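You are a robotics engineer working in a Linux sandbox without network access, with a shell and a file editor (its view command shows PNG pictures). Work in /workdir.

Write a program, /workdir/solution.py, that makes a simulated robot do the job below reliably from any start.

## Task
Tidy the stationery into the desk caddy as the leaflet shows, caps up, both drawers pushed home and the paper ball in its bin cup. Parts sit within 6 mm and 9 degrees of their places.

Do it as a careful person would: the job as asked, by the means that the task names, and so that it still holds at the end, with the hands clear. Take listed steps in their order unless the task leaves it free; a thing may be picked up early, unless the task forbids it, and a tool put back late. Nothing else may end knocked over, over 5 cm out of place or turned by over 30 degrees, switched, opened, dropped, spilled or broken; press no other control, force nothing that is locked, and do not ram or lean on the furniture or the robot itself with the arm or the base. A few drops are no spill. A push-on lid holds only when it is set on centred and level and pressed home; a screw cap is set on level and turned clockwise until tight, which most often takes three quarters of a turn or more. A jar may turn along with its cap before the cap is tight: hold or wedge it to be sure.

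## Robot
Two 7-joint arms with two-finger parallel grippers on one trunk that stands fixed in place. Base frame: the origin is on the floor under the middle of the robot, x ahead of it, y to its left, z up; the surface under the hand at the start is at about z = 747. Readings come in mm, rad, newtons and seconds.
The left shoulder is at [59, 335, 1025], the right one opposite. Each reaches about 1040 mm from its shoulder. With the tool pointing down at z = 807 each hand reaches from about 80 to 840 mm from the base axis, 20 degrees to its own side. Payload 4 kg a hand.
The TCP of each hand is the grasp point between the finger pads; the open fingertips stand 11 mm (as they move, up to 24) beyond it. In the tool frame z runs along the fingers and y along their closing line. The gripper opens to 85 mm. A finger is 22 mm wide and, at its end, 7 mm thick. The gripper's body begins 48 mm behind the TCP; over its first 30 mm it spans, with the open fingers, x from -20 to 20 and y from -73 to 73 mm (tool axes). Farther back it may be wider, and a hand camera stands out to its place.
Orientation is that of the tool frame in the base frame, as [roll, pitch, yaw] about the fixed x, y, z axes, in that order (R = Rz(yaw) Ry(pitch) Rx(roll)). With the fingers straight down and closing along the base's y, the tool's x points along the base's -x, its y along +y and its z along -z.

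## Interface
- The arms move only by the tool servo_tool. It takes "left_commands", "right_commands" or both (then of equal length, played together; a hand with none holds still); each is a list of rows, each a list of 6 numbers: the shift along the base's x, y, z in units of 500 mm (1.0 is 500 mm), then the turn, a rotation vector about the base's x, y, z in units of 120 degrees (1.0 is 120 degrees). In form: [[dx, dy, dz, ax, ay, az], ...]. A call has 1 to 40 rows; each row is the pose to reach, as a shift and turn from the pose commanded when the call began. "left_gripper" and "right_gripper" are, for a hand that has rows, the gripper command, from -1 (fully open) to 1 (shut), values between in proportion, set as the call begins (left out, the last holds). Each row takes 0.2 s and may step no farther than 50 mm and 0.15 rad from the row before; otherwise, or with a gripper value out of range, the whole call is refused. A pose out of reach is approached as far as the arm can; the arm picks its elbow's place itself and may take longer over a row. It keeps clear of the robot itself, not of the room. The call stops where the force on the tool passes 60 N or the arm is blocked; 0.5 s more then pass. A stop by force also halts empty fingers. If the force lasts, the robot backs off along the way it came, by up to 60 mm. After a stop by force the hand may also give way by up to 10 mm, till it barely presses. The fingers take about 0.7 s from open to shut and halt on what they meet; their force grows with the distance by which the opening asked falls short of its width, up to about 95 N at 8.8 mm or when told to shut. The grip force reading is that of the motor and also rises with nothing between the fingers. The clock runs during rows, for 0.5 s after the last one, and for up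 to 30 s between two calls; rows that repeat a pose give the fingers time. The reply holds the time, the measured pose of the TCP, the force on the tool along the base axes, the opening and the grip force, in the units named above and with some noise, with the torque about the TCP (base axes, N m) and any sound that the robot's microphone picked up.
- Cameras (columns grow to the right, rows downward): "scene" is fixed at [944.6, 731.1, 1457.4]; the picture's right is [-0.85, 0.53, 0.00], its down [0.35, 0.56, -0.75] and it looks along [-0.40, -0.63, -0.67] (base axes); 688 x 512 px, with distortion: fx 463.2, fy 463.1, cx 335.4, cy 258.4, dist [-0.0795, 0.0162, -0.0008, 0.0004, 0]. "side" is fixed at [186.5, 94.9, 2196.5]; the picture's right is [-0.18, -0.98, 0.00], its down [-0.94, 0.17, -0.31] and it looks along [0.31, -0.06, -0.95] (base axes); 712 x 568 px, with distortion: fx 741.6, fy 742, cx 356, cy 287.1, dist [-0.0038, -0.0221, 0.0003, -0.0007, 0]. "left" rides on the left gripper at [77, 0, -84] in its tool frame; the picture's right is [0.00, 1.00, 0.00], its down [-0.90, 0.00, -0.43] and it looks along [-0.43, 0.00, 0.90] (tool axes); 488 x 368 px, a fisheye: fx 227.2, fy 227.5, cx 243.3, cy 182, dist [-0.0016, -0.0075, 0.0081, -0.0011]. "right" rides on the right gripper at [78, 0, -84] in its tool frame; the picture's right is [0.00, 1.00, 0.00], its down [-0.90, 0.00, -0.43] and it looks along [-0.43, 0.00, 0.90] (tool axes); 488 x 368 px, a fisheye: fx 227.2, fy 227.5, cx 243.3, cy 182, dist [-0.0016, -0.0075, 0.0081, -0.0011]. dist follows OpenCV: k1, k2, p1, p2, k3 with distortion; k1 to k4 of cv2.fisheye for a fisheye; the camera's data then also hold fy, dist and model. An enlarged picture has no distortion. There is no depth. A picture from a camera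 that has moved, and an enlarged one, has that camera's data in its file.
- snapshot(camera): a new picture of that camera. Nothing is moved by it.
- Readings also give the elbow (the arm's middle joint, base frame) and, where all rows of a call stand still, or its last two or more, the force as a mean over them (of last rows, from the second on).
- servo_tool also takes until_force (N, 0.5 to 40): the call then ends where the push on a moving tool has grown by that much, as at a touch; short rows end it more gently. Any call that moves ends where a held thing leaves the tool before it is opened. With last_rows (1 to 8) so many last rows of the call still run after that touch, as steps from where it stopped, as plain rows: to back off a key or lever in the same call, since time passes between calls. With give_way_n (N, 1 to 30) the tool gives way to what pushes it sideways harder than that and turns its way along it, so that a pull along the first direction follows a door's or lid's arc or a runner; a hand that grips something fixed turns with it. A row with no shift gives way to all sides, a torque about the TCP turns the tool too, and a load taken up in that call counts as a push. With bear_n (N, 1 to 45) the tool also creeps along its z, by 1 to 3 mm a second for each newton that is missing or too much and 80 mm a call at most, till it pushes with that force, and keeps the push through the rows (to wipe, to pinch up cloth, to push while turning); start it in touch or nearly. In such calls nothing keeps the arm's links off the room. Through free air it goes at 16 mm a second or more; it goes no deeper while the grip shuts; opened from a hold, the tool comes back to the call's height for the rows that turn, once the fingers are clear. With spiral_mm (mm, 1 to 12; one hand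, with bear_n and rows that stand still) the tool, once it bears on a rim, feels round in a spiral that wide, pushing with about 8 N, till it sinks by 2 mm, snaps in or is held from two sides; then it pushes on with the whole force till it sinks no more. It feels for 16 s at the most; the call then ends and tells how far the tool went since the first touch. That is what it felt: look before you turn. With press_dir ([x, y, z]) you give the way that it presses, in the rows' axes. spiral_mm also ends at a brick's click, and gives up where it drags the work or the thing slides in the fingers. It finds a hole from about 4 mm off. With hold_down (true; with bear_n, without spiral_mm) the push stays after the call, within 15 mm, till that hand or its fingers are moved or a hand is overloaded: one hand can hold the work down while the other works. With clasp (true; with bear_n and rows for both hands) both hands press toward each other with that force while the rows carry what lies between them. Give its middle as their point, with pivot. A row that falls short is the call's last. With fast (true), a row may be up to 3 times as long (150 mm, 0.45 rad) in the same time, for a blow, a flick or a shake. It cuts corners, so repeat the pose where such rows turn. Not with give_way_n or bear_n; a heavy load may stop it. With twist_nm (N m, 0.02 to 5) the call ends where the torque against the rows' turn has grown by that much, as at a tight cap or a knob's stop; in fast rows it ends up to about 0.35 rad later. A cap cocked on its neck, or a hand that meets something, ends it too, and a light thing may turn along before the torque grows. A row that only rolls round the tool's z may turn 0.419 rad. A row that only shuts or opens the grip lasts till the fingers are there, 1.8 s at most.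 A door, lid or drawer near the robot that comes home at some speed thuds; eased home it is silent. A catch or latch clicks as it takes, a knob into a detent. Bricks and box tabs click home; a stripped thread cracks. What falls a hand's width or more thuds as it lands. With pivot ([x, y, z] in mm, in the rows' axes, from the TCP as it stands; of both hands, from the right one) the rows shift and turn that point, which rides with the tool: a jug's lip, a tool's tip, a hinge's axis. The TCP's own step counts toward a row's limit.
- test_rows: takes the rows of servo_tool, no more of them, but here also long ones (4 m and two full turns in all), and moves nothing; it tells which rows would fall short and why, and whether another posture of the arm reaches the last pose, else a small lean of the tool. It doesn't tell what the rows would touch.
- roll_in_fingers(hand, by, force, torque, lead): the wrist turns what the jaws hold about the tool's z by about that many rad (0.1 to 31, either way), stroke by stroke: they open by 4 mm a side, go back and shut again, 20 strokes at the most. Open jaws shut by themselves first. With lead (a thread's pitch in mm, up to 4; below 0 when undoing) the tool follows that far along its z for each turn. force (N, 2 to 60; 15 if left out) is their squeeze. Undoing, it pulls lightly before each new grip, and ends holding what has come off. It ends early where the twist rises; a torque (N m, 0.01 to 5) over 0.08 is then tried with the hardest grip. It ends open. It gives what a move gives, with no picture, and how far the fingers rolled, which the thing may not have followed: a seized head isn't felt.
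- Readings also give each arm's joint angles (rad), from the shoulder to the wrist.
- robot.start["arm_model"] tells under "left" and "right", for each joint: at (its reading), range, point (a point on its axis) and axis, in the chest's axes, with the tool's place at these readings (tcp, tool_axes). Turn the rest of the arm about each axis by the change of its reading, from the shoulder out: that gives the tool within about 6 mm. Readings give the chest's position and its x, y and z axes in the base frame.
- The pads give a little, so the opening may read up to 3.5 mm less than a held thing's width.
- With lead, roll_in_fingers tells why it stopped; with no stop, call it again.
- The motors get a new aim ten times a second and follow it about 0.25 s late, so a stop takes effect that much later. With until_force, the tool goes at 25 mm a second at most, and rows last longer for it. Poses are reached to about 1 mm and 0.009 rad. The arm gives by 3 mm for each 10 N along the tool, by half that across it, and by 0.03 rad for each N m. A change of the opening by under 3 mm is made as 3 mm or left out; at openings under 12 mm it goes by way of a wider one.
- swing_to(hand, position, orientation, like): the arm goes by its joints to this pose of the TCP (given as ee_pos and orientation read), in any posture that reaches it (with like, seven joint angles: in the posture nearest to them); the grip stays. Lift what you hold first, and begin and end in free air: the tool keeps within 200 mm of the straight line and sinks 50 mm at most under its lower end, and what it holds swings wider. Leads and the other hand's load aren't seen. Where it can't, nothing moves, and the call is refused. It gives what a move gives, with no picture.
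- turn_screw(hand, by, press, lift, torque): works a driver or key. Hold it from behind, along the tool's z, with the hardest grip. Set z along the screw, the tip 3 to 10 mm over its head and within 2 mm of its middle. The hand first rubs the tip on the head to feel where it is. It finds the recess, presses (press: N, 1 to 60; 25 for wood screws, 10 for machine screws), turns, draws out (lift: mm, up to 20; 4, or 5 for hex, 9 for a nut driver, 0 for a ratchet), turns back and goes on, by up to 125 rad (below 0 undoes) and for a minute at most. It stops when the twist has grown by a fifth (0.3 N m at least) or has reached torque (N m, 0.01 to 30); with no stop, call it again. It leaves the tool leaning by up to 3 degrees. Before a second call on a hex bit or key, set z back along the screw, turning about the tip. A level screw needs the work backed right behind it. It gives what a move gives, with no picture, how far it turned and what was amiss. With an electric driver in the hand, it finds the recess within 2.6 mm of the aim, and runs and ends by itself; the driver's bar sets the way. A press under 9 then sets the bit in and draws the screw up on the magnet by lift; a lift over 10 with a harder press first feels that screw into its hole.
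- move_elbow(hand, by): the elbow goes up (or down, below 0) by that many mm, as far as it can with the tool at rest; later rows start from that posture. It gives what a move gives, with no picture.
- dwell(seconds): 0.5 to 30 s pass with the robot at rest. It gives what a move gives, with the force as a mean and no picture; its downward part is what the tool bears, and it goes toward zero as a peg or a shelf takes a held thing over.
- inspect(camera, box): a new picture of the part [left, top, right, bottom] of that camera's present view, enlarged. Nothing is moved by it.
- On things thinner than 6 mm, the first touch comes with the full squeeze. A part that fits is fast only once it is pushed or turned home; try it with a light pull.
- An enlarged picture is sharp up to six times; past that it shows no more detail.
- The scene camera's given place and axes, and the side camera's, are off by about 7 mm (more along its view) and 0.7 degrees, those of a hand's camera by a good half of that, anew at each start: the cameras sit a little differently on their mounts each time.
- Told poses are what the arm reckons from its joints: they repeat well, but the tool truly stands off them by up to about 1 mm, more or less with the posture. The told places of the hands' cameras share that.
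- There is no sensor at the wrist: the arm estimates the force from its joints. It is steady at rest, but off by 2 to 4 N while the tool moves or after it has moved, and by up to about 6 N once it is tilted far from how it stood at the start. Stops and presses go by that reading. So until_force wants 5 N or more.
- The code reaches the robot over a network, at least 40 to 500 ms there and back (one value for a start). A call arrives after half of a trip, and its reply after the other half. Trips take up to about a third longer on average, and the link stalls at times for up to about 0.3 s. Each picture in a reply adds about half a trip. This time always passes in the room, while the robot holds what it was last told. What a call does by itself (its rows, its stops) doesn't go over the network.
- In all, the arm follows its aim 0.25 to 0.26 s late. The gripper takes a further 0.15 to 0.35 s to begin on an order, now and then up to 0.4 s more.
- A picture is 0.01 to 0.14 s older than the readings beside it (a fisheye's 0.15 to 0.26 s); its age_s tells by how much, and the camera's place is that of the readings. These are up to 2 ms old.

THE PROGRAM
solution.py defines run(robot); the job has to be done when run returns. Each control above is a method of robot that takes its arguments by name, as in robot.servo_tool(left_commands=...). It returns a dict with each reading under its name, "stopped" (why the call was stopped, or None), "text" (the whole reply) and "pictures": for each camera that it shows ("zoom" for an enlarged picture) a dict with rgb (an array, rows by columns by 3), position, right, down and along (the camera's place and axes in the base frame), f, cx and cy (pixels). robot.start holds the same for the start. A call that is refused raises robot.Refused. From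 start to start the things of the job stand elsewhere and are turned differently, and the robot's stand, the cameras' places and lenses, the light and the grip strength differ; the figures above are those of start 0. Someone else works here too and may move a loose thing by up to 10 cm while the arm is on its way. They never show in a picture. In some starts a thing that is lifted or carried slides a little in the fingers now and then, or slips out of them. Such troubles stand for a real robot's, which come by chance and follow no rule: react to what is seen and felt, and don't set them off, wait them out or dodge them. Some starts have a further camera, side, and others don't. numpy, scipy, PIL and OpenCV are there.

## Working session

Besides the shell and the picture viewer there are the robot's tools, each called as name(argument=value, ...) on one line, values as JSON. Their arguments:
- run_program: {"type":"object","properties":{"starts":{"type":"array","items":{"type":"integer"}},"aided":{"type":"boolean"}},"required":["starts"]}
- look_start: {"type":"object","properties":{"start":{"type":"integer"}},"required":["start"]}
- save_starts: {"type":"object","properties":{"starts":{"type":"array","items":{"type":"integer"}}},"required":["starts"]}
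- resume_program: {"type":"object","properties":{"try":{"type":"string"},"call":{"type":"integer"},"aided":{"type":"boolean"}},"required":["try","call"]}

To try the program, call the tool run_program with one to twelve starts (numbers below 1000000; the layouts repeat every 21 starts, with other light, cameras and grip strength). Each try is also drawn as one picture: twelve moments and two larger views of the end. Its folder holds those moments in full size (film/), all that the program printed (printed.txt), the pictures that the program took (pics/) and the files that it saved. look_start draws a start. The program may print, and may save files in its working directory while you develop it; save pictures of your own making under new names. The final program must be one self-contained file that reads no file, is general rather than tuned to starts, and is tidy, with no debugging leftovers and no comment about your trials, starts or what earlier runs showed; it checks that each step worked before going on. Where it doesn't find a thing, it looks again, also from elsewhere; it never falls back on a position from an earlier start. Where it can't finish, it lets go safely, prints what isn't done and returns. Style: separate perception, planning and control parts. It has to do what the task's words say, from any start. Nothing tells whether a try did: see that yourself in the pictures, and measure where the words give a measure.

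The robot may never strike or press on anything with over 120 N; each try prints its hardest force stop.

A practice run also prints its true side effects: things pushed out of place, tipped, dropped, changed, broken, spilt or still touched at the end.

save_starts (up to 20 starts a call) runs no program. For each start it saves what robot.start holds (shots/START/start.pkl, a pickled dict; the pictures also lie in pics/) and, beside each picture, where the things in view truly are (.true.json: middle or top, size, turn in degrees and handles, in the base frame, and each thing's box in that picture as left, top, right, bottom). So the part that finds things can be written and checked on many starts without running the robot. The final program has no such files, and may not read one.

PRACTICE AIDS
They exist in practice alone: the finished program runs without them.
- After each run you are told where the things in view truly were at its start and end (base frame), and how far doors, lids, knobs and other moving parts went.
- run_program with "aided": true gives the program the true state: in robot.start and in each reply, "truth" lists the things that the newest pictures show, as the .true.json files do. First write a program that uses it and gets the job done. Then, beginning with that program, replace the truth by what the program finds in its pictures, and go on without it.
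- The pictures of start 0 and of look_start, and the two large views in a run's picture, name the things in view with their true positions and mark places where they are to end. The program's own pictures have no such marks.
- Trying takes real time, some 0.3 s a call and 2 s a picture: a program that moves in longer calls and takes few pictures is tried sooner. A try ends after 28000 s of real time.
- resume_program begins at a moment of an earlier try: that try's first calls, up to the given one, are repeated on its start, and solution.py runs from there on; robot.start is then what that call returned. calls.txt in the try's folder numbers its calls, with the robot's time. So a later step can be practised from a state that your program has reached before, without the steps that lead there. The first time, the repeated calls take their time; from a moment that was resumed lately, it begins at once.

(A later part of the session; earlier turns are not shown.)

```bash
cd /workdir && cat src/30_fit.py src/32_search.py
```

```text
# ======================================================================================
# Perception
# ======================================================================================

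# Hue (degrees), saturation and brightness of each colour against the desk's white, with soft limits.
COLOURS = {"green": ((112, 160), (0.33, 1), (0.15, 9)), "teal": ((162, 208), (0.35, 1), (0.15, 9)),
           "blue": ((220, 255), (0.33, 1), (0.15, 9)), "pink": ((-48, 0), (0.22, 0.55), (0.3, 9)),
           "red": ((-22, 15), (0.42, 1), (0.15, 9)), "red hinge": ((-22, 15), (0.42, 1), (0.3, 9)),
           "orange": ((10, 36), (0.5, 1), (0.3, 9)), "yellow": ((41, 70), (0.38, 1), (0.25, 9)),
           "beige": ((24, 62), (0.13, 0.38), (0.3, 9)), "dark": (None, (-1, 0.33), (-1, 0.58)),
           "pale": (None, (-1, 0.16), (0.55, 9)), "crumpled": (None, (-1, 0.18), (0.5, 9)),
           "band": (None, (-1, 0.36), (-1, 0.48)), "steel": (None, (-1, 0.42), (-1, 0.6))}


def within(values, limits, softness):
    return np.clip(np.minimum(values - limits[0], limits[1] - values) / softness + 0.5, 0, 1)


def camera_pose(picture):
    axes = np.array([picture[axis] for axis in ("right", "down", "along")]).T
    return frame(Rotation.from_matrix(axes).as_matrix(), picture["position"])


class Camera(Unknown):
    """A hand camera: its pose is the error of its mount, in the tool's axes."""

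    white = np.full(3, 128, np.float32)


class View:
    """An enlarged picture of a hand camera. The mount's error and the arm's correct its told pose."""

    def __init__(self, picture, tool, camera, balls, distance):
        self.image = cv2.GaussianBlur(picture["rgb"].astype(np.float32), (0, 0), 0.7)
        self.size = np.array(self.image.shape[1::-1])
        self.focal, self.centre = picture["f"], np.array([picture["cx"], picture["cy"]])
        self.told = camera_pose(picture)
        self.tool, self.camera, self.balls = tool, camera, balls
        self.error = Unknown()
        grey = self.image.mean(-1)
        self.grain = max(0.15, 1.5 * np.median(np.abs(grey[:, 2:] - grey[:, :-2])))
        self.shrink = min(1.0, 1.1 * distance / self.focal)
        self._likeness = {}

    @property
    def pose(self):
        axes = self.tool[:3, :3]
        pose = frame(axes @ self.camera.pose[:3, :3] @ axes.T @ self.told[:3, :3],
                     self.told[:3, 3] + axes @ self.camera.pose[:3, 3])
        return frame(self.error.pose[:3, :3] @ pose[:3, :3], pose[:3, 3] + self.error.pose[:3, 3])

    @property
    def eye(self):
        return self.pose[:3, 3]

    def project(self, points):
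        """Pixels and depths of points (..., 3)."""
        pose = self.pose
        local = (points - pose[:3, 3]) @ pose[:3, :3]
        depth = np.maximum(local[..., 2], 1e-3)
        return self.centre + self.focal * local[..., :2] / depth[..., None], depth

    def rays(self, pixels):
        return unit(np.c_[(pixels - self.centre) / self.focal, np.ones(len(pixels))]) @ self.pose[:3, :3].T

    def inside(self, pixels, border=3):
        u, v = pixels[..., 0], pixels[..., 1]
        return (u > border) & (v > border) & (u < self.size[0] - 1 - border) & (v < self.size[1] - 1 - border)

    def sample(self, pixels):
        """The picture's colours at pixels (n, m, 2)."""
        return cv2.remap(self.image, pixels.astype(np.float32), None, cv2.INTER_LINEAR, borderMode=cv2.BORDER_REPLICATE)

    def shows(self, points, solids):
        """Which points lie in the picture with neither the robot nor one of the solids before them."""
        seen = self.inside(self.project(points)[0])
        seen[seen] = ~balls_hide(self.balls, points[seen], self.eye)
        seen[seen] = ~solids.hides(points[seen], self.eye)
        return seen

    @cached_property
    def small(self):
        """The picture at about a pixel to the millimetre, with the desk's white as 1."""
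        small = cv2.resize(self.image, None, fx=self.shrink, fy=self.shrink, interpolation=cv2.INTER_AREA)
        small /= self.camera.white
        return small / np.clip(np.percentile(small.mean(-1), 75), 0.75, 1.4)

    @cached_property
    def slopes(self):
        """How clearly an edge runs through each small pixel, and the direction of its normal."""
        level = np.log(self.small + 0.15)
        dx, dy = cv2.Sobel(level, -1, 1, 0) / 8, cv2.Sobel(level, -1, 0, 1) / 8
        xx, yy, xy = np.mean(dx * dx, -1), np.mean(dy * dy, -1), np.mean(dx * dy, -1)
        steep = np.sqrt(xx + yy)
        steep -= cv2.blur(cv2.erode(steep, np.ones((7, 7))), (5, 5))
        return np.clip((steep - 1.5 * np.median(steep)) / 0.022, 0, 1), 0.5 * np.arctan2(2 * xy, xx - yy)

    @cached_property
    def edges(self):
        """For each of eight directions of a normal, how near an edge lies to each small pixel (0 to 255)."""
        clear, normal = self.slopes
        maps = []
        for direction in np.arange(8) * np.pi / 8:
            along = cv2.blur(clear * np.clip(np.cos(2 * (normal - direction)), 0, 1) ** 2, (3, 3))
            spread = cv2.GaussianBlur(cv2.dilate(along, np.ones((3, 3))), (0, 0), 1.6)
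            maps.append(np.clip(400 * (spread - 0.5 * cv2.blur(spread, (17, 17))), 0, 255).astype(np.uint8))
        return np.array(maps)

    def likeness(self, colour):
        """How like that colour each small pixel is (0 to 255)."""
        if colour not in self._likeness:
            hue, saturation, value = cv2.split(cv2.cvtColor(self.small, cv2.COLOR_RGB2HSV))
            hues, saturations, values = COLOURS[colour]
            like = within(saturation, saturations, 0.08) * within(value, values, 0.14)
            if hues:
                like *= within((hue - np.mean(hues) + 180) % 360 - 180 + np.mean(hues), hues, 10)
            if colour == "crumpled":
                like *= within(cv2.blur(self.slopes[0], (7, 7)), (0.2, 9), 0.3)
            self._likeness[colour] = (255 * like).astype(np.uint8)
        return self._likeness[colour]

    def read(self, maps, points, *layer):
        """The share that a small map holds where points appear, and which of them are in the picture."""
        pixels = self.project(points)[0]
        small = ((pixels + 0.5) * self.shrink).clip(0, np.array(maps.shape[:-3:-1]) - 1).astype(int)
        seen = self.inside(pixels)
        return maps[(*layer, small[..., 1], small[..., 0])] * seen / 255, seen


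def balls_hide(balls, points, eye):
    """Which points have one of the balls (x, y, z, radius) between themselves and the eye."""
    balls = balls[np.linalg.norm(balls[:, :3] - eye, axis=1) > balls[:, 3] + 12]
    way, centres = points - eye, balls[:, :3] - eye
    length = np.linalg.norm(way, axis=1, keepdims=True)
    ahead = way / length @ centres.T
    at = np.clip(ahead, 0, length)
    return (np.sum(centres ** 2, 1) - 2 * at * ahead + at ** 2 < (balls[:, 3] + 1.0) ** 2).any(1)


def outline(edges, eye):
    """Where edge points show from an eye (..., 1, 3) in their own frame, and how much each counts."""
    points, along, first, second, radius = edges[:, :3], edges[:, 3:6], edges[:, 6:9], edges[:, 9:12], edges[:, 12:]
    distance = np.linalg.norm(eye - points, axis=-1, keepdims=True)
    sight = (eye - points) / distance
    a, b = np.sum(first * sight, -1, keepdims=True), np.sum(second * sight, -1, keepdims=True)
    all_round, crease = ~first.any(-1, keepdims=True), a * b > 0
    out = np.where(crease, first + second, np.abs(b) * first + np.abs(a) * second)
    out = unit(np.where(all_round, unit(np.cross(along, sight)) + radius / distance * sight, out))
    weight = np.where(crease, np.clip(1 - radius / 1.2, 0, 1), 1.0) * (all_round | (np.maximum(a, b) > 0.12))
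    return points + radius * out, weight[..., 0] * (np.abs(np.sum(along * sight, -1)) < 0.96)


class Match:
    """The picture's edges found beside a thing's edge points in one view, up to `reach` pixels off."""

    PEAKS = 3

    def __init__(self, thing, view, others, reach):
        self.thing, self.view = thing, view
        points, weight = outline(thing.shape.edges, apply(inverse(thing.pose), [view.eye]) / thing.scale)
        world = apply(thing.pose, points * thing.scale)
        lifted = world + 0.8 * unit(view.eye - world)
        keep = weight > 0
        self.facing = weight.sum()
        keep[keep] = view.shows(lifted[keep], others + thing.solids(-0.9))
        self.points, self.weight = points[keep], weight[keep]
        self.pixels, depth = view.project(world[keep])
        self.fineness = view.focal / depth
        ahead = world[keep] + thing.shape.edges[keep, 3:6] @ thing.pose[:3, :3].T
        tangent = unit(view.project(ahead)[0] - self.pixels)
        self.normal = tangent[:, ::-1] * [1, -1]
        self.offsets, self.strength = np.zeros((2, len(depth), self.PEAKS))
        if len(depth):
            self._search(tangent, int(np.ceil(reach)) + 2)

    def _search(self, tangent, reach):
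        line = self.pixels[:, None] + np.arange(-reach - 1, reach + 2)[:, None] * self.normal[:, None]
        profile = sum(self.view.sample(line + side * tangent[:, None]) for side in (-3, -1, 1, 3)) / 4
        slope = np.sqrt(np.mean((profile[:, 2:] - profile[:, :-2]) ** 2, -1))
        before, here, after = slope[:, :-2], slope[:, 1:-1], slope[:, 2:]
        ground = ndimage.minimum_filter1d(slope, 9)[:, 1:-1]
        height = np.where((here > before) & (here >= after), here - 0.5 * ground, 0)
        place = np.arange(1 - reach, reach) + 0.5 * (after - before) / np.maximum(2 * here - before - after, 1e-6)
        level = height ** 2 / (height ** 2 + (2.5 * self.view.grain + 1) ** 2)
        level *= (height / np.maximum(height.max(1, keepdims=True), 1e-6)) ** 0.3
        best = np.argsort(-level * np.exp(-0.7 * (place / reach).clip(-1, 1) ** 2), 1)[:, :self.PEAKS]
        self.strength = np.take_along_axis(level, best, 1)
        self.offsets = np.take_along_axis(place, best, 1) * (self.strength > 0)

    def pull(self, width):
        """World points, how far in pixels each should move along its normal, and with what weight."""
        world = apply(self.thing.pose, self.points * self.thing.scale)
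        moved = np.sum((self.view.project(world)[0] - self.pixels) * self.normal, 1)
        miss = self.offsets - moved[:, None]
        belief = self.strength * np.exp(-0.5 * (miss / width) ** 2)
        total = belief.sum(1)
        return world, np.sum(belief * miss, 1) / (total + 1e-9), self.weight * total / (total + 0.25)

    def effects(self, world):
        """For each unknown, how many pixels the points move along their normals as it changes."""
        view, pose = self.view, self.view.pose
        local = (world - pose[:3, 3]) @ pose[:3, :3]
        inward = -np.sum(self.normal * local[:, :2], 1) / local[:, 2]
        gradient = np.c_[self.normal, inward] @ pose[:3, :3].T * (view.focal / local[:, 2:])
        lever = world - self.thing.pose[:3, 3]
        spin, none = np.cross(world - pose[:3, 3], gradient), np.zeros(len(world))
        yield self.thing, np.c_[gradient, np.cross(lever, gradient), np.sum(lever * gradient, 1)]
        yield view.error, -np.c_[gradient, spin, none]
        yield view.camera, -np.c_[gradient @ view.tool[:3, :3], spin @ view.tool[:3, :3], none]

    def support(self):
        """The weight of the edge points that lie on an edge of the picture, and of all of them."""
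        width = np.maximum(1.0, self.thing.shape.slack * self.fineness)[:, None]
        near = self.strength * np.exp(-0.5 * (self.offsets / width) ** 2)
        return np.array([np.sum(self.weight * near.max(1, initial=0)), self.weight.sum()])


def doubt(shift=0.0, tilt=0.0, scale=0.0, axes=np.eye(3)):
    """Likely changes of an unknown: mm along and degrees about the given axes, and a share of its size."""
    matrix = np.zeros((7, 7))
    matrix[:3, :3], matrix[3:6, 3:6], matrix[6, 6] = axes * shift, axes * np.radians(tilt), scale
    return matrix[:, matrix.any(0)]


def matches(things, views, others, reach):
    """Each thing matched in each view that shows it, with how many pixels an edge may be off."""
    for thing in things:
        blockers = sum((other.solids(1.0) for other in things if other is not thing), others)
        for view in views:
            fineness = view.focal / max(view.project(thing.middle)[1], 60)
            width = max(0.7, fineness * max(0.5 * reach, thing.shape.slack / 2))
            match = Match(thing, view, blockers, min(2.5 * width, 60))
            if len(match.points) > 3:
                yield match, width


def fit(things, views, doubts, others, reaches=(4, 2, 1, 0.5)):
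    """Moves the unknowns in `doubts` until the things' edges lie on those in the views.

    Edges are sought within each of `reaches` (mm) in turn; `others` are the solids that may hide them.
    """
    columns, count = {}, 0
    for unknown, likely in doubts.items():
        columns[unknown] = slice(count, count + likely.shape[1])
        count += likely.shape[1]
    change = np.zeros(count)
    for reach in reaches:
        found = list(matches(things, views, others, reach))
        for _ in range(4):
            normal, target = np.eye(count), -change
            for match, width in found:
                world, miss, weight = match.pull(width)
                rows = np.zeros((len(world), count))
                for unknown, block in match.effects(world):
                    if unknown in doubts:
                        rows[:, columns[unknown]] = block @ doubts[unknown]
                weight = weight / (0.5 + width ** 2 + (0.4 * match.fineness) ** 2)
                normal += rows.T @ (rows * weight[:, None])
                target = target + rows.T @ (weight * miss)
            step = np.linalg.solve(normal, target)
            change += step
            for unknown, likely in doubts.items():
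                move = likely @ step[columns[unknown]]
                unknown.pose, unknown.scale = nudged(unknown.pose, move[:6]), unknown.scale * (1 + move[6])


def grade(thing, views, others):
    """How well the views bear a thing out (0 to 1): the share of its edges found times that of its colours."""
    found, sought = sum((match.support() for match, _ in matches([thing], views, others, 1.2)), np.array([0.0, 4.0]))
    points = apply(thing.pose, thing.shape.patches[:, :3] * thing.scale)
    normals = thing.shape.patches[:, 3:] @ thing.pose[:3, :3].T
    tally = {colour: np.zeros(2) for colour in thing.shape.colours}
    for view in views:
        seen = np.sum(normals * unit(view.eye - points), 1) > 0.25
        seen[seen] = view.shows((points + 0.6 * normals)[seen], others + thing.solids(-0.3))
        for colour in tally:
            like, _ = view.read(view.likeness(colour), points[seen & (thing.shape.colours == colour)])
            tally[colour] += like.sum(), len(like)
    like, count = np.array(list(tally.values())).T
    trust = count / (count + 2) / np.where(count < 0.3 * count.max(), 2, 1)
    return found / sought * np.sum(trust * like / np.maximum(count, 1)) / max(trust.sum(), 0.3)
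def agreement(thing, poses, shifts, views):
    """Roughly how well the views agree with the thing at each of the poses moved by each of the shifts."""
    shape, scale = thing.shape, thing.scale
    edges = shape.edges[::len(shape.edges) // 130 + 1]
    sums = np.zeros((4, len(poses), len(shifts)))
    for view in views:
        eyes = apply(inverse(poses), [view.eye - shifts.mean(0)]) / scale
        points, weight = outline(edges, eyes)
        order = np.argsort(-weight, 1)[:, :np.count_nonzero(weight, 1).max()]
        points, weight = np.take_along_axis(points, order[..., None], 1), np.take_along_axis(weight, order, 1)
        world = apply(poses, points * scale)
        middle = world + shifts.mean(0)
        ahead = edges[order, 3:6] @ np.swapaxes(poses[:, :3, :3], 1, 2)
        tangent = view.project(middle + ahead)[0] - view.project(middle)[0]
        direction = np.rint(np.arctan2(tangent[..., 0], -tangent[..., 1]) * 8 / np.pi).astype(int) % 8
        near, seen = view.read(view.edges, world[:, None] + shifts[:, None], direction[:, None])
        sums[:2] += np.sum(near * weight[:, None], -1), np.sum(seen * weight[:, None], -1) + 0.1 * weight.sum(1)[:, None]
        for colour in set(shape.colours):
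            patches = shape.patches[shape.colours == colour]
            patches = patches[::len(patches) // 40 + 1]
            facing = np.sum(patches[:, 3:] * unit(eyes - patches[:, :3]), -1)[:, None] > 0.25
            like, seen = view.read(view.likeness(colour), apply(poses, patches[:, :3] * scale)[:, None] + shifts[:, None])
            sums[2:] += np.sum(like * facing, -1), np.sum(seen * facing, -1)
    return sums[0] / (sums[1] + 1) * sums[2] / (sums[3] + 1)


def promising(thing, spots, views, others):
    """Which of the spots have the thing's colour and some edges about them in the views that show them."""
    names, counts = np.unique(thing.shape.colours, return_counts=True)
    votes, voters = np.zeros((2, len(spots)))
    across = int(np.ptp(thing.shape.solids.bounds(), axis=0).min() * 0.5) + 12
    for view in views:
        like = cv2.blur(cv2.dilate(view.likeness(names[counts.argmax()]), np.ones((9, 9))), (across, across))
        busy = cv2.blur(view.slopes[0], (across + 16, across + 16))
        sign, seen = view.read(np.uint8(255) * ((like > 50) & (busy > 0.05)), spots)
        seen[seen] = view.shows(spots[seen], others)
        votes += sign * seen
        voters += seen
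    return votes > 0.6 * voters


def sightings(thing, views, others, low, high, level, ups):
    """The likeliest poses, best first, for the thing resting on a level top between two corners."""
    step = 4.0 + thing.radius / 50
    cells = {}
    for up in ups:
        upright = abs(up[2]) > 0.9
        count = 1 if upright and thing.kind.turns == ROUND else int(np.clip(1.2 * thing.radius, 36, 90))
        poses = thing.resting(up, np.arange(count) * 2 * np.pi / count)
        height = thing.shape.solids.placed(poses[0], thing.scale).bounds()[1][2]
        lift = EZ * min(0.6 * height, 50)
        spots = grid(np.arange(low[0], high[0], step), np.arange(low[1], high[1], step), [level])
        spots = spots[promising(thing, spots + lift, views, others)]
        keys = spots[:, :2] // (12 * step)
        for key in np.unique(keys, axis=0):
            shifts = spots[np.all(keys == key, 1)]
            scores = agreement(thing, poses, shifts, best_views(shifts.mean(0) + lift, views, others))
            for flat in np.argsort(-scores, None)[:60]:
                i, j = np.unravel_index(flat, scores.shape)
                cells[len(cells)] = scores[i, j], shifted(poses[i], shifts[j])
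    return distinct(thing, sorted(cells.values(), key=lambda entry: -entry[0]))


def best_views(point, views, others, count=3):
    """The views that show a point nearest to their middle."""
    showing = [view for view in views if view.shows(point[None], others)[0]]
    return sorted(showing, key=lambda view: np.abs(view.project(point)[0] - view.size / 2).max())[:count]


def likeness_gap(thing, first, second):
    """How far two poses of a thing are apart (mm, degrees), turns that look alike aside."""
    middle = [thing.shape.centre * thing.scale]
    distance = np.linalg.norm(apply(first, middle) - apply(second, middle))
    if thing.kind.turns == ROUND:
        return distance, np.degrees(np.arccos(np.clip(first[:3, 2] @ second[:3, 2], -1, 1)))
    return distance, min(gap(first @ twin, second)[1] for twin in thing.kind.twins)


def distinct(thing, ranked, count=6):
    """The best of the scored poses that differ from one another."""
    kept = []
    for score, pose in ranked[:400]:
        if score < 0.5 * ranked[0][0] or len(kept) == count:
            break
        if all(np.any(np.greater(likeness_gap(thing, pose, other), (14, 25))) for other in kept):
            kept.append(pose)
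    return kept


def common_points(views):
    """Points in the room that two neighbouring views both show."""
    sift, points = cv2.SIFT_create(1500, contrastThreshold=0.02), []
    marks = [sift.detectAndCompute(view.image.mean(-1).astype(np.uint8), None) for view in views]
    for (a, (spots_a, codes_a)), (b, (spots_b, codes_b)) in itertools.combinations(zip(views, marks), 2):
        base = b.eye - a.eye
        if not 60 < np.linalg.norm(base) < 260 or min(len(spots_a), len(spots_b)) < 8:
            continue
        pairs = [m for m, n in cv2.BFMatcher().knnMatch(codes_a, codes_b, 2) if m.distance < 0.8 * n.distance]
        first = a.rays(np.reshape([spots_a[m.queryIdx].pt for m in pairs], (-1, 2)))
        second = b.rays(np.reshape([spots_b[m.trainIdx].pt for m in pairs], (-1, 2)))
        across = np.cross(first, second)
        reach = np.sum(np.cross(base, second) * across, 1) / (np.sum(across ** 2, 1) + 1e-9)
        met = (np.abs(unit(across) @ base) < 6) & (reach > 120) & (reach < 900)
        points += list((a.eye + reach[:, None] * first)[met])
    return np.reshape(points, (-1, 3))


def find_leaflet(views, level):
    """The leaflet's leaning board, with the stand behind it, as a solid; None if no such board shows."""
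    points = common_points(views)
    points = points[(points[:, 2] > level + 15) & (points[:, 2] < level + 330)]
    board, rng = points[:0], np.random.default_rng(0)
    for _ in range(600 if len(points) > 12 else 0):
        a, b, c = points[rng.choice(len(points), 3, replace=False)]
        normal = unit(np.cross(b - a, c - a))
        on = points[np.abs((points - a) @ normal) < 5]
        if 0.2 < abs(normal[2]) < 0.85 and len(on) > len(board):
            board = on
    if len(board) < 25:
        return None
    centre = board.mean(0)
    normal = np.linalg.svd(board - centre, full_matrices=False)[2][2]
    normal *= np.sign(normal[2])
    along = unit(np.cross(EZ, normal))
    up = np.cross(normal, along)
    places = np.sort((board - centre) @ along)
    run = max(np.split(places, np.flatnonzero(np.diff(places) > 60) + 1), key=len)
    margin = max(30, (430 - np.ptp(run)) / 1.5)
    foot, top = (level + np.array([0, 295]) - centre[2]) / up[2]
    slab = block((run[0] - margin, foot - 10, -180), (run[-1] + margin, top, 4))
    return slab.placed(frame(np.c_[along, up, normal], centre))
```

```bash
cd /workdir && cat src/40_arm.py src/42_grips.py src/44_plan.py
```

```text
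# ======================================================================================
# Planning
# ======================================================================================

def fingertip(width):
    """How far the fingertips stand beyond the TCP at an opening."""
    return 57.5 * np.sqrt(1 - ((np.asarray(width) / 2 - 5.7) / 57.5) ** 2) - 33.0


# Balls (x, y, z, radius) of a finger, from the middle of its pad's end, and of the hand, in the tool's frame.
FINGER = np.r_[as_balls(grid((-10.5, 10.5), (0.5, 7), [-0.5]), 0.5),
               as_balls(grid((-7.25, 0, 7.25), [3.75], np.arange(-3.75, -35, -7.5)), 3.75),
               as_balls(grid([0], [7.5], (-13, -23, -33)), 7), as_balls(grid((-6, 6), [12], [-44]), 11)]
HAND = np.array([(0, 0, -69, 22), (0, -22, -90, 23), (0, 22, -90, 23), (-41, 0, -93, 21), (-41, 0, -112, 21),
                 (0, 0, -122, 42), (0, 0, -160, 42), (0, 0, -200, 44), (48, 0, -116, 20), (58, -26, -157, 33),
                 (58, 26, -157, 33), (0, 0, -250, 54), (78, 0, -99, 26), (0, 0, -309, 66)], float)
LOWEST = [0, 2, -2, -1]


def hand_balls(width):
    """Balls (..., n, 4) that cover a hand at the given openings, in the tool's frame."""
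    width = np.minimum(width, 85.0)[..., None, None]
    pad = width / 2 * np.array([0, 1, 0, 0]) + fingertip(width) * np.array([0, 0, 1, 0])
    knuckle, hinge = pad + (0, 17, -53, 16), (0, 46, -79, 17) + width * np.array([0, 0.156, 0, 0])
    links = [knuckle + share * (hinge - knuckle) for share in (0, 0.33, 0.67, 1)]
    struts = [(1 - share) * (pad + (x, 9, -46, 9)) + share * np.array([x, 14, -58, 10])
              for x in (-11, 11) for share in (0, 0.5)]
    finger = np.concatenate([pad + FINGER, *links, *struts], -2)
    return np.concatenate([finger, finger * (1, -1, 1, 1), np.broadcast_to(HAND, width.shape[:-2] + HAND.shape)], -2)


class Arm:
    """Kinematics of one arm: a ball-jointed shoulder and wrist with an elbow between them."""

    SWIVELS = np.radians([-40, -20, 0, 20, 40, 60])    # of the elbow, outward from straight up

    def __init__(self, side, start):
        model = start["arm_model"][side]
        chest = frame(np.array(start["chest axes"]).T, start["chest position"])
        self.side = side
        self.outward = 1 if side == "left" else -1
        self.low, self.high = np.array(model["range"]).T
        self.points = apply(chest, model["point"])
        self.axes = unit(np.array(model["axis"]) @ chest[:3, :3].T)
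        tool_axes = Rotation.from_matrix(np.array(model["tool_axes"]).T).as_matrix()
        self.tool = chest @ frame(tool_axes, model["tcp"])
        self.tool, self.points, self.axes = self.forward(-np.array(model["at"]))
        self.signs = np.sign(self.axes[:, 1] + self.axes[:, 2])
        self.shoulder = self.points[1]
        self.upper, self.fore = np.diff(self.points[[1, 3, 5], 2])
        self.hand = self.tool[2, 3] - self.points[5, 2]
        self.reach = self.upper + self.fore - 6
        picture = start["pictures"][side]
        tool = frame(Rotation.from_euler("xyz", start[side + "_orientation"]).as_matrix(), start[side + "_ee_pos"])
        self.camera = inverse(tool) @ camera_pose(picture)

    def forward(self, joints):
        """Tool pose, and a point and the direction of each joint's axis, for joints (..., 7)."""
        joints = np.asarray(joints, float)
        rotation = np.broadcast_to(np.eye(3), joints.shape[:-1] + (3, 3))
        origin = np.zeros(joints.shape[:-1] + (3,))
        points, axes = [], []
        for i, (point, axis) in enumerate(zip(self.points, self.axes)):
            points.append(origin + rotation @ point)
            axes.append(rotation @ axis)
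            rotation = rotation @ turn(axis, joints[..., i])
            origin = points[-1] - rotation @ point
        return frame(rotation, origin) @ self.tool, np.stack(points, -2), np.stack(axes, -2)

    def wrist(self, tools):
        return tools[..., :3, 3] - self.hand * tools[..., :3, 2]

    def postures(self, tools):
        """Nearly exact joint angles (n, postures, 7) for tool poses (n, 4, 4), and what each costs."""
        line = self.wrist(tools) - self.shoulder
        span = np.linalg.norm(line, axis=-1)
        along = line / span[:, None]
        up = unit(EZ - along * along[:, 2:])
        out = np.cross(up, along) * self.outward
        ahead = np.minimum((span ** 2 + self.upper ** 2 - self.fore ** 2) / (2 * span), self.upper - 1e-3)
        radius = np.sqrt(self.upper ** 2 - ahead ** 2)
        swivel = self.SWIVELS[:, None]
        elbow = (along * ahead[:, None])[:, None] + radius[:, None, None] * (
            up[:, None] * np.cos(swivel) + out[:, None] * np.sin(swivel))
        upper, fore = unit(elbow), unit(line[:, None] - elbow)
        hinge = unit(np.cross(upper, fore))
        bend = np.arccos(np.clip(np.sum(upper * fore, -1), -1, 1))
        shoulder = np.stack([np.cross(hinge, upper), hinge, upper], -1)
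        wrist = np.stack([np.cross(hinge, fore), hinge, fore], -2) @ (tools[:, None, :3, :3] @ self.tool[:3, :3].T)
        inner = np.concatenate([self._ball(shoulder, 1), bend[..., None]], -1)
        joints = np.concatenate([np.concatenate([inner, self._ball(wrist, b)], -1) for b in (1, -1)], 1) * self.signs
        cost = self.strain(joints) + np.tile(0.6 * (self.SWIVELS - 0.2) ** 2, 2)
        cost[span > self.reach] = np.inf
        return joints, cost

    @staticmethod
    def _ball(rotation, sign):
        """The z, y, z angles of a ball joint."""
        return np.stack([np.arctan2(sign * rotation[..., 1, 2], sign * rotation[..., 0, 2]),
                         sign * np.arccos(np.clip(rotation[..., 2, 2], -1, 1)),
                         np.arctan2(sign * rotation[..., 2, 1], -sign * rotation[..., 2, 0])], -1)

    def strain(self, joints):
        """How awkward postures are: near a limit, stretched, with a straight wrist or a twisted shoulder."""
        room = np.minimum(joints - self.low, self.high - joints)
        cost = np.sum(4 * np.clip(0.5 - room, 0, None) ** 2, -1)
        cost += 8 * np.clip(0.35 - np.abs(joints[..., 5]), 0, None) ** 2
        cost += 4 * np.clip(0.75 - joints[..., 3], 0, None) ** 2
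        cost += 0.3 * np.sum(np.clip(np.abs(joints[..., [0, 2, 4]]) - 1.5, 0, None) ** 2, -1)
        return np.where(room.min(-1) > 0.14, cost, np.inf)

    def solve(self, tools, joints, rounds=6):
        """Joint angles near `joints` that reach `tools` exactly, and whether they do within the limits."""
        joints = np.array(joints, float)
        for _ in range(rounds):
            now, points, axes = self.forward(joints)
            spin = Rotation.from_matrix((tools[..., :3, :3] @ np.swapaxes(now[..., :3, :3], -1, -2)).reshape(-1, 3, 3))
            miss = np.concatenate([(tools[..., :3, 3] - now[..., :3, 3]) / 300,
                                   spin.as_rotvec().reshape(joints.shape[:-1] + (3,))], -1)
            slope = np.concatenate([np.cross(axes, now[..., None, :3, 3] - points) / 300, axes], -1)
            normal = np.swapaxes(slope, -1, -2) @ slope + 1e-4 * np.eye(6)
            joints += np.clip((slope @ np.linalg.solve(normal, miss[..., None]))[..., 0], -0.4, 0.4)
        room = np.minimum(joints - self.low, self.high - joints).min(-1)
        return joints, (np.abs(miss).max(-1) < 0.003) & (room > 0.06)

    def link_balls(self, joints):
        """The tool's pose and balls over the forearm and the outer half of the upper arm."""
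        tool, points, _ = self.forward(joints)
        shoulder, elbow, wrist = (points[..., i:i + 1, :] for i in (1, 3, 5))
        shares = np.linspace(0, 0.8, 5)[:, None]
        return tool, as_balls(np.concatenate([elbow + 0.7 * shares[1:] * (shoulder - elbow),
                                              elbow + shares * (wrist - elbow)], -2), 64.0)

    def balls(self, joints, load):
        """Balls over the whole arm; `load` are those that ride with the tool."""
        tool, links = self.link_balls(joints)
        return np.concatenate([carried(tool, load), links], -2)

    def solids(self, joints, width):
        """The arm as a few coarse solids, for the other arm to keep clear of."""
        tool, points, _ = self.forward(joints)
        half = width / 2 + 9
        solids = (block((-11, -half, -25), (11, half, fingertip(width))) + block((-20, -72, -100), (20, 72, -25))
                  + block((-55, -50, -185), (96, 50, -82)) + block((-52, -52, -360), (52, 52, -185), True)).placed(tool)
        for start, end in ((points[1], points[3]), (points[3], points[5])):
            link = block((-58, -58, -50), (58, 58, np.linalg.norm(end - start) + 50), True)
            solids += link.placed(frame(aligning(EZ, end - start), start))
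        return solids
GAP = 5.0          # between a pad and the part while the fingers come and go
BACK_OFF = 55.0    # of the open hand along its fingers, before and after a grip


@dataclass
class Grips:
    """Ways to hold a part: the tool's poses in the part's frame, the widths held and what each costs."""
    tools: np.ndarray
    widths: np.ndarray
    costs: np.ndarray

    def __add__(self, other):
        return Grips(np.r_[self.tools, other.tools], np.r_[self.widths, other.widths], np.r_[self.costs, other.costs])


def pinch_grips(part, axis, low, high):
    """Tool pose, width and cost of each sound grip that closes along an axis on the part between two corners."""
    solids, centre = part.shape.solids.placed(np.eye(4), part.scale), part.shape.centre * part.scale
    corners = np.array(solids.bounds())
    low, high = np.maximum(corners[0], np.multiply(low, part.scale)), np.minimum(corners[1], np.multiply(high, part.scale))
    points = grid(*([0] if along else np.linspace(a + 0.4, b - 0.4, int((b - a) / 1.6) + 2)
                    for a, b, along in zip(low, high, axis)))
    first, last = low @ axis, high @ axis
    enter, leave = np.clip(solids.spans(points + first * axis, points + last * axis), 0, 1) * (last - first) + first
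    near, far = np.where(enter < leave, enter, np.inf).min(0), np.where(enter < leave, leave, -np.inf).max(0)
    points, near, far = points[near < far], near[near < far], far[near < far]
    for forward in turn(axis, np.radians(np.arange(0, 360, 15))) @ np.roll(axis, 1):
        side = np.cross(axis, forward)
        u, v = points @ side, points @ forward
        moving = np.abs(forward) > 0.1
        limit = np.where(forward > 0, corners[1], -corners[0])[moving] - 2.0 - 11 * np.abs(side[moving])
        count = int(max(np.ptp(u) - 14, 0) / 9) // 2 * 2 + 1
        for across in (u.min() + u.max()) / 2 + np.linspace(-1, 1, count) * (count > 1) * (np.ptp(u) / 2 - 6):
            strip = np.abs(u - across) < 11
            deepest = np.min((limit - across * (side * np.sign(forward))[moving]) / np.abs(forward[moving]))
            for tip in np.unique(np.minimum(v[strip].min() + np.array([11, 16, 24, 36]), deepest)):
                under = strip & (v < tip) & (v > tip - 37)
                if under.sum() < 8:
                    continue
                left, right = near[under].min(), far[under].max()
                touch = points[under & (near < left + 0.4) & (far > right - 0.4)]
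                if len(touch) < 10 or not 8 < right - left < 66:
                    continue
                bearing = touch.mean(0)
                spread = np.sqrt(np.sum(np.var(touch, 0)))
                lever = np.linalg.norm(np.cross(centre - bearing, axis))
                margin = min(tip - bearing @ forward, 13 - abs(bearing @ side - across))
                cost = (1.5 + 0.05 * lever) / spread + 0.25 * max(6 - margin, 0)
                position = across * side + (tip - fingertip(right - left)) * forward + (left + right) / 2 * axis
                yield frame(np.c_[side, axis, forward], position), right - left, cost


def all_grips(part):
    """The grips on a part with which nothing but the pads touches it, with the camera on either side."""
    found = [grip for axis, box in part.kind.pinches for grip in pinch_grips(part, axis, *box) if grip[2] < 1.8]
    tools, widths, costs = (np.array(column) for column in zip(*found))
    both = Grips(tools, widths, costs) + Grips(tools @ frame(turn(EZ, np.pi)), widths, costs)
    solids = part.shape.solids.placed(np.eye(4), part.scale)
    free = solids.clearance(carried(both.tools, hand_balls(both.widths + 3)), 2).min(-1) > 0.9
    free &= solids.clearance(carried(both.tools, hand_balls(both.widths + 2 * GAP)), 2).min(-1) > 0.9
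    return Grips(both.tools[free], both.widths[free], both.costs[free])


def pushes(drawer):
    """Tool poses, in a drawer's frame, at which the shut fingers just touch the end of its knob."""
    solids = drawer.shape.solids.placed(np.eye(4), drawer.scale)
    angles = np.radians(grid(np.arange(0, 360, 30), (0, 15, 30, 45, 60), np.arange(0, 360, 30)))
    angles = angles[(angles[:, 1] > 0) | (angles[:, 0] == 0)]
    axes = Rotation.from_euler("ZYZ", angles).as_matrix() @ turn(EX, np.pi)
    axes = axes[axes[:, 1, 2] > -0.1]
    tools = frame(axes, np.array([0, -90, 16]) * drawer.scale - (fingertip(0) - 6) * axes[:, :, 2])
    balls = hand_balls(0.0)
    for _ in range(8):
        clearances = solids.clearance(carried(tools, balls))
        tools = shifted(tools, clearances.min(-1)[:, None] * EY)
    touching = np.take_along_axis(carried(tools, balls), clearances.argmin(-1)[:, None, None], 1)[:, 0]
    return tools[(clearances.min(-1) < 0.2) & (np.abs(touching[:, 0]) < 4.5) & (touching[:, 2] < 29)]
@dataclass
class Stop:
    """A pose at which a part is taken up or let go, with the offsets by which it leaves there."""
    pose: np.ndarray
    cost: float = 0.0
    out: float = None     # in the caddy: how far short of its seat
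    lane: np.ndarray = None


@dataclass
class Reach:
    """One hand at one stop."""
    stop: Stop
    side: str
    tool: np.ndarray
    width: float


class Planner:
    """Finds how to get a part to a goal, by way of the desk where one grip can't do it."""

    REGRIP = 2.5

    def __init__(self, arms, desk):
        self.arms, self.desk = arms, desk
        self._grips = {}

    def grips(self, part):
        if part not in self._grips:
            self._grips[part] = all_grips(part)
        return self._grips[part]

    def seats(self, part):
        """The stops in the caddy. A drawer may be let go part way in, the ball above the cup's floor."""
        outs = {"grey drawer": (3, 36), "black drawer": (3, 36), "paper ball": (40, 55, 70)}.get(part.kind.name, (0,))
        return [Stop(self.desk.seat(part, out), 0.02 * out, out) for out in outs]

    def spots(self, part, solids, count=12):
        """Free places on the desk that both hands reach well, spread apart."""
        hull = cv2.convexHull(self.desk.ground.astype(np.float32))
        points = grid(np.arange(380, 720, 20), np.arange(-480, 481, 20), [self.desk.level + 15])
        points = points[[cv2.pointPolygonTest(hull, tuple(point[:2]), True) > 0 for point in points]]
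        room = solids.clearance(as_balls(points, part.radius), 90)
        costs = 0.008 * (90 - room) + 0.001 * np.linalg.norm(points[:, :2] - (500, 0), axis=1)
        chosen = []
        for i in np.argsort(costs):
            if room[i] > 4 and len(chosen) < count and all(np.linalg.norm(points[i] - points[j]) > 75 for j in chosen):
                chosen.append(i)
        return points[chosen] - 15 * EZ, costs[chosen]

    def rests(self, part, solids):
        """The stops at which a part may be set down on the desk."""
        kind, stops = part.kind, []
        spots, costs = self.spots(part, solids)
        level = kind.way[2] == 0 and part.pose[2, 2] > 0.9
        for rank, up in enumerate(kind.ups[:1 if level else kind.steady]):
            count = 12 // min(kind.turns, 12) if abs(up[2]) else 12
            for pose in part.resting(up, np.arange(count) * np.pi / 6):
                stops += [Stop(shifted(pose, spot), cost + 0.3 * (rank > 0)) for spot, cost in zip(spots, costs)]
        return stops

    def lane(self, part, stop, ignored=()):
        """The offsets along which a part leaves a stop for free air; None if something stands in that way."""
        desk, corners = self.desk, [np.zeros(3)]
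        if stop.out is not None:
            corners.append(desk.way(part) * (part.kind.depth * part.scale - stop.out + 14))
        around, skin = desk.obstacles(part, *ignored), part.skin(stop.pose)
        for rise in range(0 if corners[-1][2] else 45, 150, 15):
            top = corners[-1] + rise * EZ
            if around.clearance(skin + np.r_[top, 0]).min() > 10:
                break
        lane = np.array(corners + [top])
        if stop.out is not None:
            swept = skin + as_balls(along(lane, 12))[:, None]
            if desk.solids(part, desk.caddy, *ignored).clearance(swept).min() < (0 if part.kind.way[2] else 5):
                return None
        return lane

    def rate(self, arm, tools, widths, lane, solids, opening=2 * GAP):
        """Postures at the lane's end and their costs, for a hand that works at each of the tool poses."""
        joints, costs = np.zeros((len(tools), 2 * len(arm.SWIVELS), 7)), np.full((len(tools), 2 * len(arm.SWIVELS)), np.inf)
        back = -tools[:, None, :3, 2] * np.linspace(0, BACK_OFF, 4)[:, None] * (opening > 0)
        offsets = np.broadcast_to(along(lane, 18), (len(tools),) + along(lane, 18).shape)
        room, alive = np.full(len(tools), 8.0), np.arange(len(tools))
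        for extra, shifts in ((opening, back[:, :1]), (opening, back[:, 1:]), (0, offsets)):
            balls = carried(tools[alive], hand_balls(widths[alive] + extra))[:, None] + as_balls(shifts[alive])[:, :, None]
            floor = np.min(balls[..., 2] - balls[..., 3], (1, 2), initial=np.inf) - self.desk.level
            room[alive] = np.minimum(room[alive], solids.clearance(balls, 8).min((1, 2), initial=8))
            alive = alive[(room[alive] > 0.8) & (floor > 0.8)]
        if len(alive):
            poses = [shifted(tools[alive], shift) for shift in (back[alive, -1], *lane)]
            found, strains = (np.array(column) for column in zip(*map(arm.postures, poses)))
            strain = strains.max(0) + 0.3 * np.ptp(found, axis=0).max(-1) ** 2
            strain[np.ptp(found, axis=0).max(-1) > 1.1] = np.inf
            strain[solids.clearance(arm.link_balls(found[1])[1], 15).min(-1) < 12] = np.inf
            joints[alive], costs[alive] = found[-1], strain + 1.5 * (1 - room[alive, None] / 8) ** 2
        return joints, costs

    def guess(self, part, grips, stops):
        """A lower bound on the cost of each twin of each grip of each hand at each stop."""
        held = part.kind.twins[:, None] @ grips.tools
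        low = carried(held, hand_balls(grips.widths)[:, LOWEST])
        bounds = np.full((len(stops), len(self.arms)) + held.shape[:2], np.inf, np.float32)
        for bound, stop in zip(bounds, stops):
            down = held[..., :3, 2] @ -stop.pose[2, :3]
            fit_ = down > -0.1
            fit_[fit_] = np.min(low[fit_] @ np.r_[stop.pose[2, :3], -1], -1) + stop.pose[2, 3] > self.desk.level + 0.8
            tools = stop.pose @ held[fit_]
            for row, arm in zip(bound, self.arms.values()):
                span = np.linalg.norm(arm.wrist(tools) - arm.shoulder, axis=-1)
                row[fit_] = np.where(span < arm.reach, 0.8 * (1 - down[fit_]) + (span / arm.reach) ** 12, np.inf)
            yield bound

    def plan(self, part, goals, holding=None, ignored=()):
        """The reaches, in turn taking up and letting go, that bring the part to one of the goals, and their cost.

        `holding` is the side, the tool's pose in the part's frame and the width, if the part is in a hand now.
        """
        grips, solids = self.grips(part), self.desk.obstacles(part, *ignored)
        if holding:
            grips = grips + Grips(holding[1][None], np.array([holding[2]]), np.zeros(1))
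        search = Regrips(self, part, grips, solids, ignored)
        start = None if holding else search.add([Stop(part.pose)])[0]
        first = np.full((len(self.arms), len(grips.costs)), 0.0 if start is not None else np.inf)
        if holding:
            first[list(self.arms).index(holding[0]), -1] = 0
        ends = search.add(goals)
        reaches, cost = search.best(start, first.ravel(), [], ends)
        if cost > self.REGRIP + 3:
            between = search.add(self.rests(part, self.desk.obstacles(part)))
            reaches, cost = search.best(start, first.ravel(), between, ends)
        return reaches, cost


def along(corners, step):
    """Points at most a step apart on the lines through the corners."""
    pieces = [np.linspace(a, b, int(np.linalg.norm(b - a) / step) + 2)[1:] for a, b in zip(corners, corners[1:])]
    return np.concatenate([corners[:1], *pieces])


class Regrips:
    """A cheapest-way search over stops and holds (a hand with a grip) that checks only what it comes to use."""

    def __init__(self, planner, part, grips, solids, ignored):
        self.planner, self.part, self.grips, self.solids, self.ignored = planner, part, grips, solids, ignored
        self.stops = []
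        self.costs = np.zeros((0, len(planner.arms) * len(grips.costs)), np.float32)
        self.twins = np.zeros(self.costs.shape, np.int8)     # the best twin, or -1 while unchecked
        self.hold_costs = np.tile(grips.costs, len(planner.arms)).astype(np.float32)
        self.bounds = []

    def add(self, stops):
        costs = [bound.min(1).ravel() for bound in self.planner.guess(self.part, self.grips, stops)]
        self.costs = np.r_[self.costs, np.reshape(costs, (-1, self.costs.shape[1]))]
        self.twins = np.r_[self.twins, np.full((len(stops), self.costs.shape[1]), -1, np.int8)]
        self.stops += stops
        return list(range(len(self.stops) - len(stops), len(self.stops)))

    def check(self, index, holds):
        """Replaces the guessed costs of some holds at a stop by the true ones."""
        stop, count = self.stops[index], len(self.grips.costs)
        if stop.lane is None:
            stop.lane = self.planner.lane(self.part, stop, self.ignored)
        if stop.lane is None:
            self.costs[index], self.twins[index] = np.inf, 0
            return
        bounds = next(self.planner.guess(self.part, self.grips, [stop]))
        for hand, arm in enumerate(self.planner.arms.values()):
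            grips = holds[holds // count == hand] % count
            costs = bounds[hand][:, grips]
            twin, column = np.nonzero(np.isfinite(costs))
            tools = stop.pose @ self.part.kind.twins[twin] @ self.grips.tools[grips[column]]
            costs[twin, column] += self.planner.rate(arm, tools, self.grips.widths[grips[column]], stop.lane,
                                                     self.solids)[1].min(-1)
            self.costs[index, hand * count + grips] = costs.min(0)
            self.twins[index, hand * count + grips] = costs.argmin(0)

    def cheapest(self, start, first, between, ends):
        """The cheapest chain as things are known: its links (stop, hold, cost of each hold there) and its cost."""
        fixed = np.array([stop.cost for stop in self.stops], np.float32)[:, None]
        so_far = [(first if start is None else self.costs[start]) + self.hold_costs]
        arrivals, middle = [], self.costs[between]
        for _ in range(3 if between else 0):
            arrivals.append((so_far[-1] + middle).min(1, keepdims=True) + fixed[between] + self.planner.REGRIP)
            so_far.append((arrivals[-1] + middle).min(0) + self.hold_costs)
        totals = np.array(so_far)[:, None] + (self.costs[ends] + fixed[ends])
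        layer, end, hold = np.unravel_index(totals.argmin(), totals.shape)
        links = [(ends[end], hold, totals[layer, end])]
        for layer in range(layer, 0, -1):
            row = np.argmin(arrivals[layer - 1][:, 0] + middle[:, hold])
            links.append((between[row], hold, links[-1][2] - so_far[layer] + middle[row] + self.hold_costs))
            hold = np.argmin(so_far[layer - 1] + middle[row])
            links.append((between[row], hold, so_far[layer - 1] + middle[row]))
        if start is not None:
            links.append((start, hold, links[-1][2]))
        return links[::-1], totals.min()

    def best(self, start, first, between, ends):
        for _ in range(400):
            with np.errstate(invalid="ignore"):
                links, cost = self.cheapest(start, first, between, ends)
            unchecked = [link for link in links if self.twins[link[:2]] < 0]
            if not np.isfinite(cost):
                break
            if not unchecked:
                return [self.reach(index, hold) for index, hold, _ in links], float(cost)
            outer = [link for link in unchecked if link[0] not in between]
            for index, hold, merits in outer or unchecked:
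                open_ = np.flatnonzero((self.twins[index] < 0) & np.isfinite(merits))
                batch = (300 if outer else 60) // int(np.sqrt(self.part.kind.turns))
                self.check(index, np.union1d(open_[np.argsort(merits[open_])[:batch]], [hold]))
        return None, np.inf

    def reach(self, index, hold):
        hand, grip = divmod(hold, len(self.grips.costs))
        stop = self.stops[index]
        tool = stop.pose @ self.part.kind.twins[self.twins[index, hold]] @ self.grips.tools[grip]
        return Reach(stop, list(self.planner.arms)[hand], tool, self.grips.widths[grip])
```

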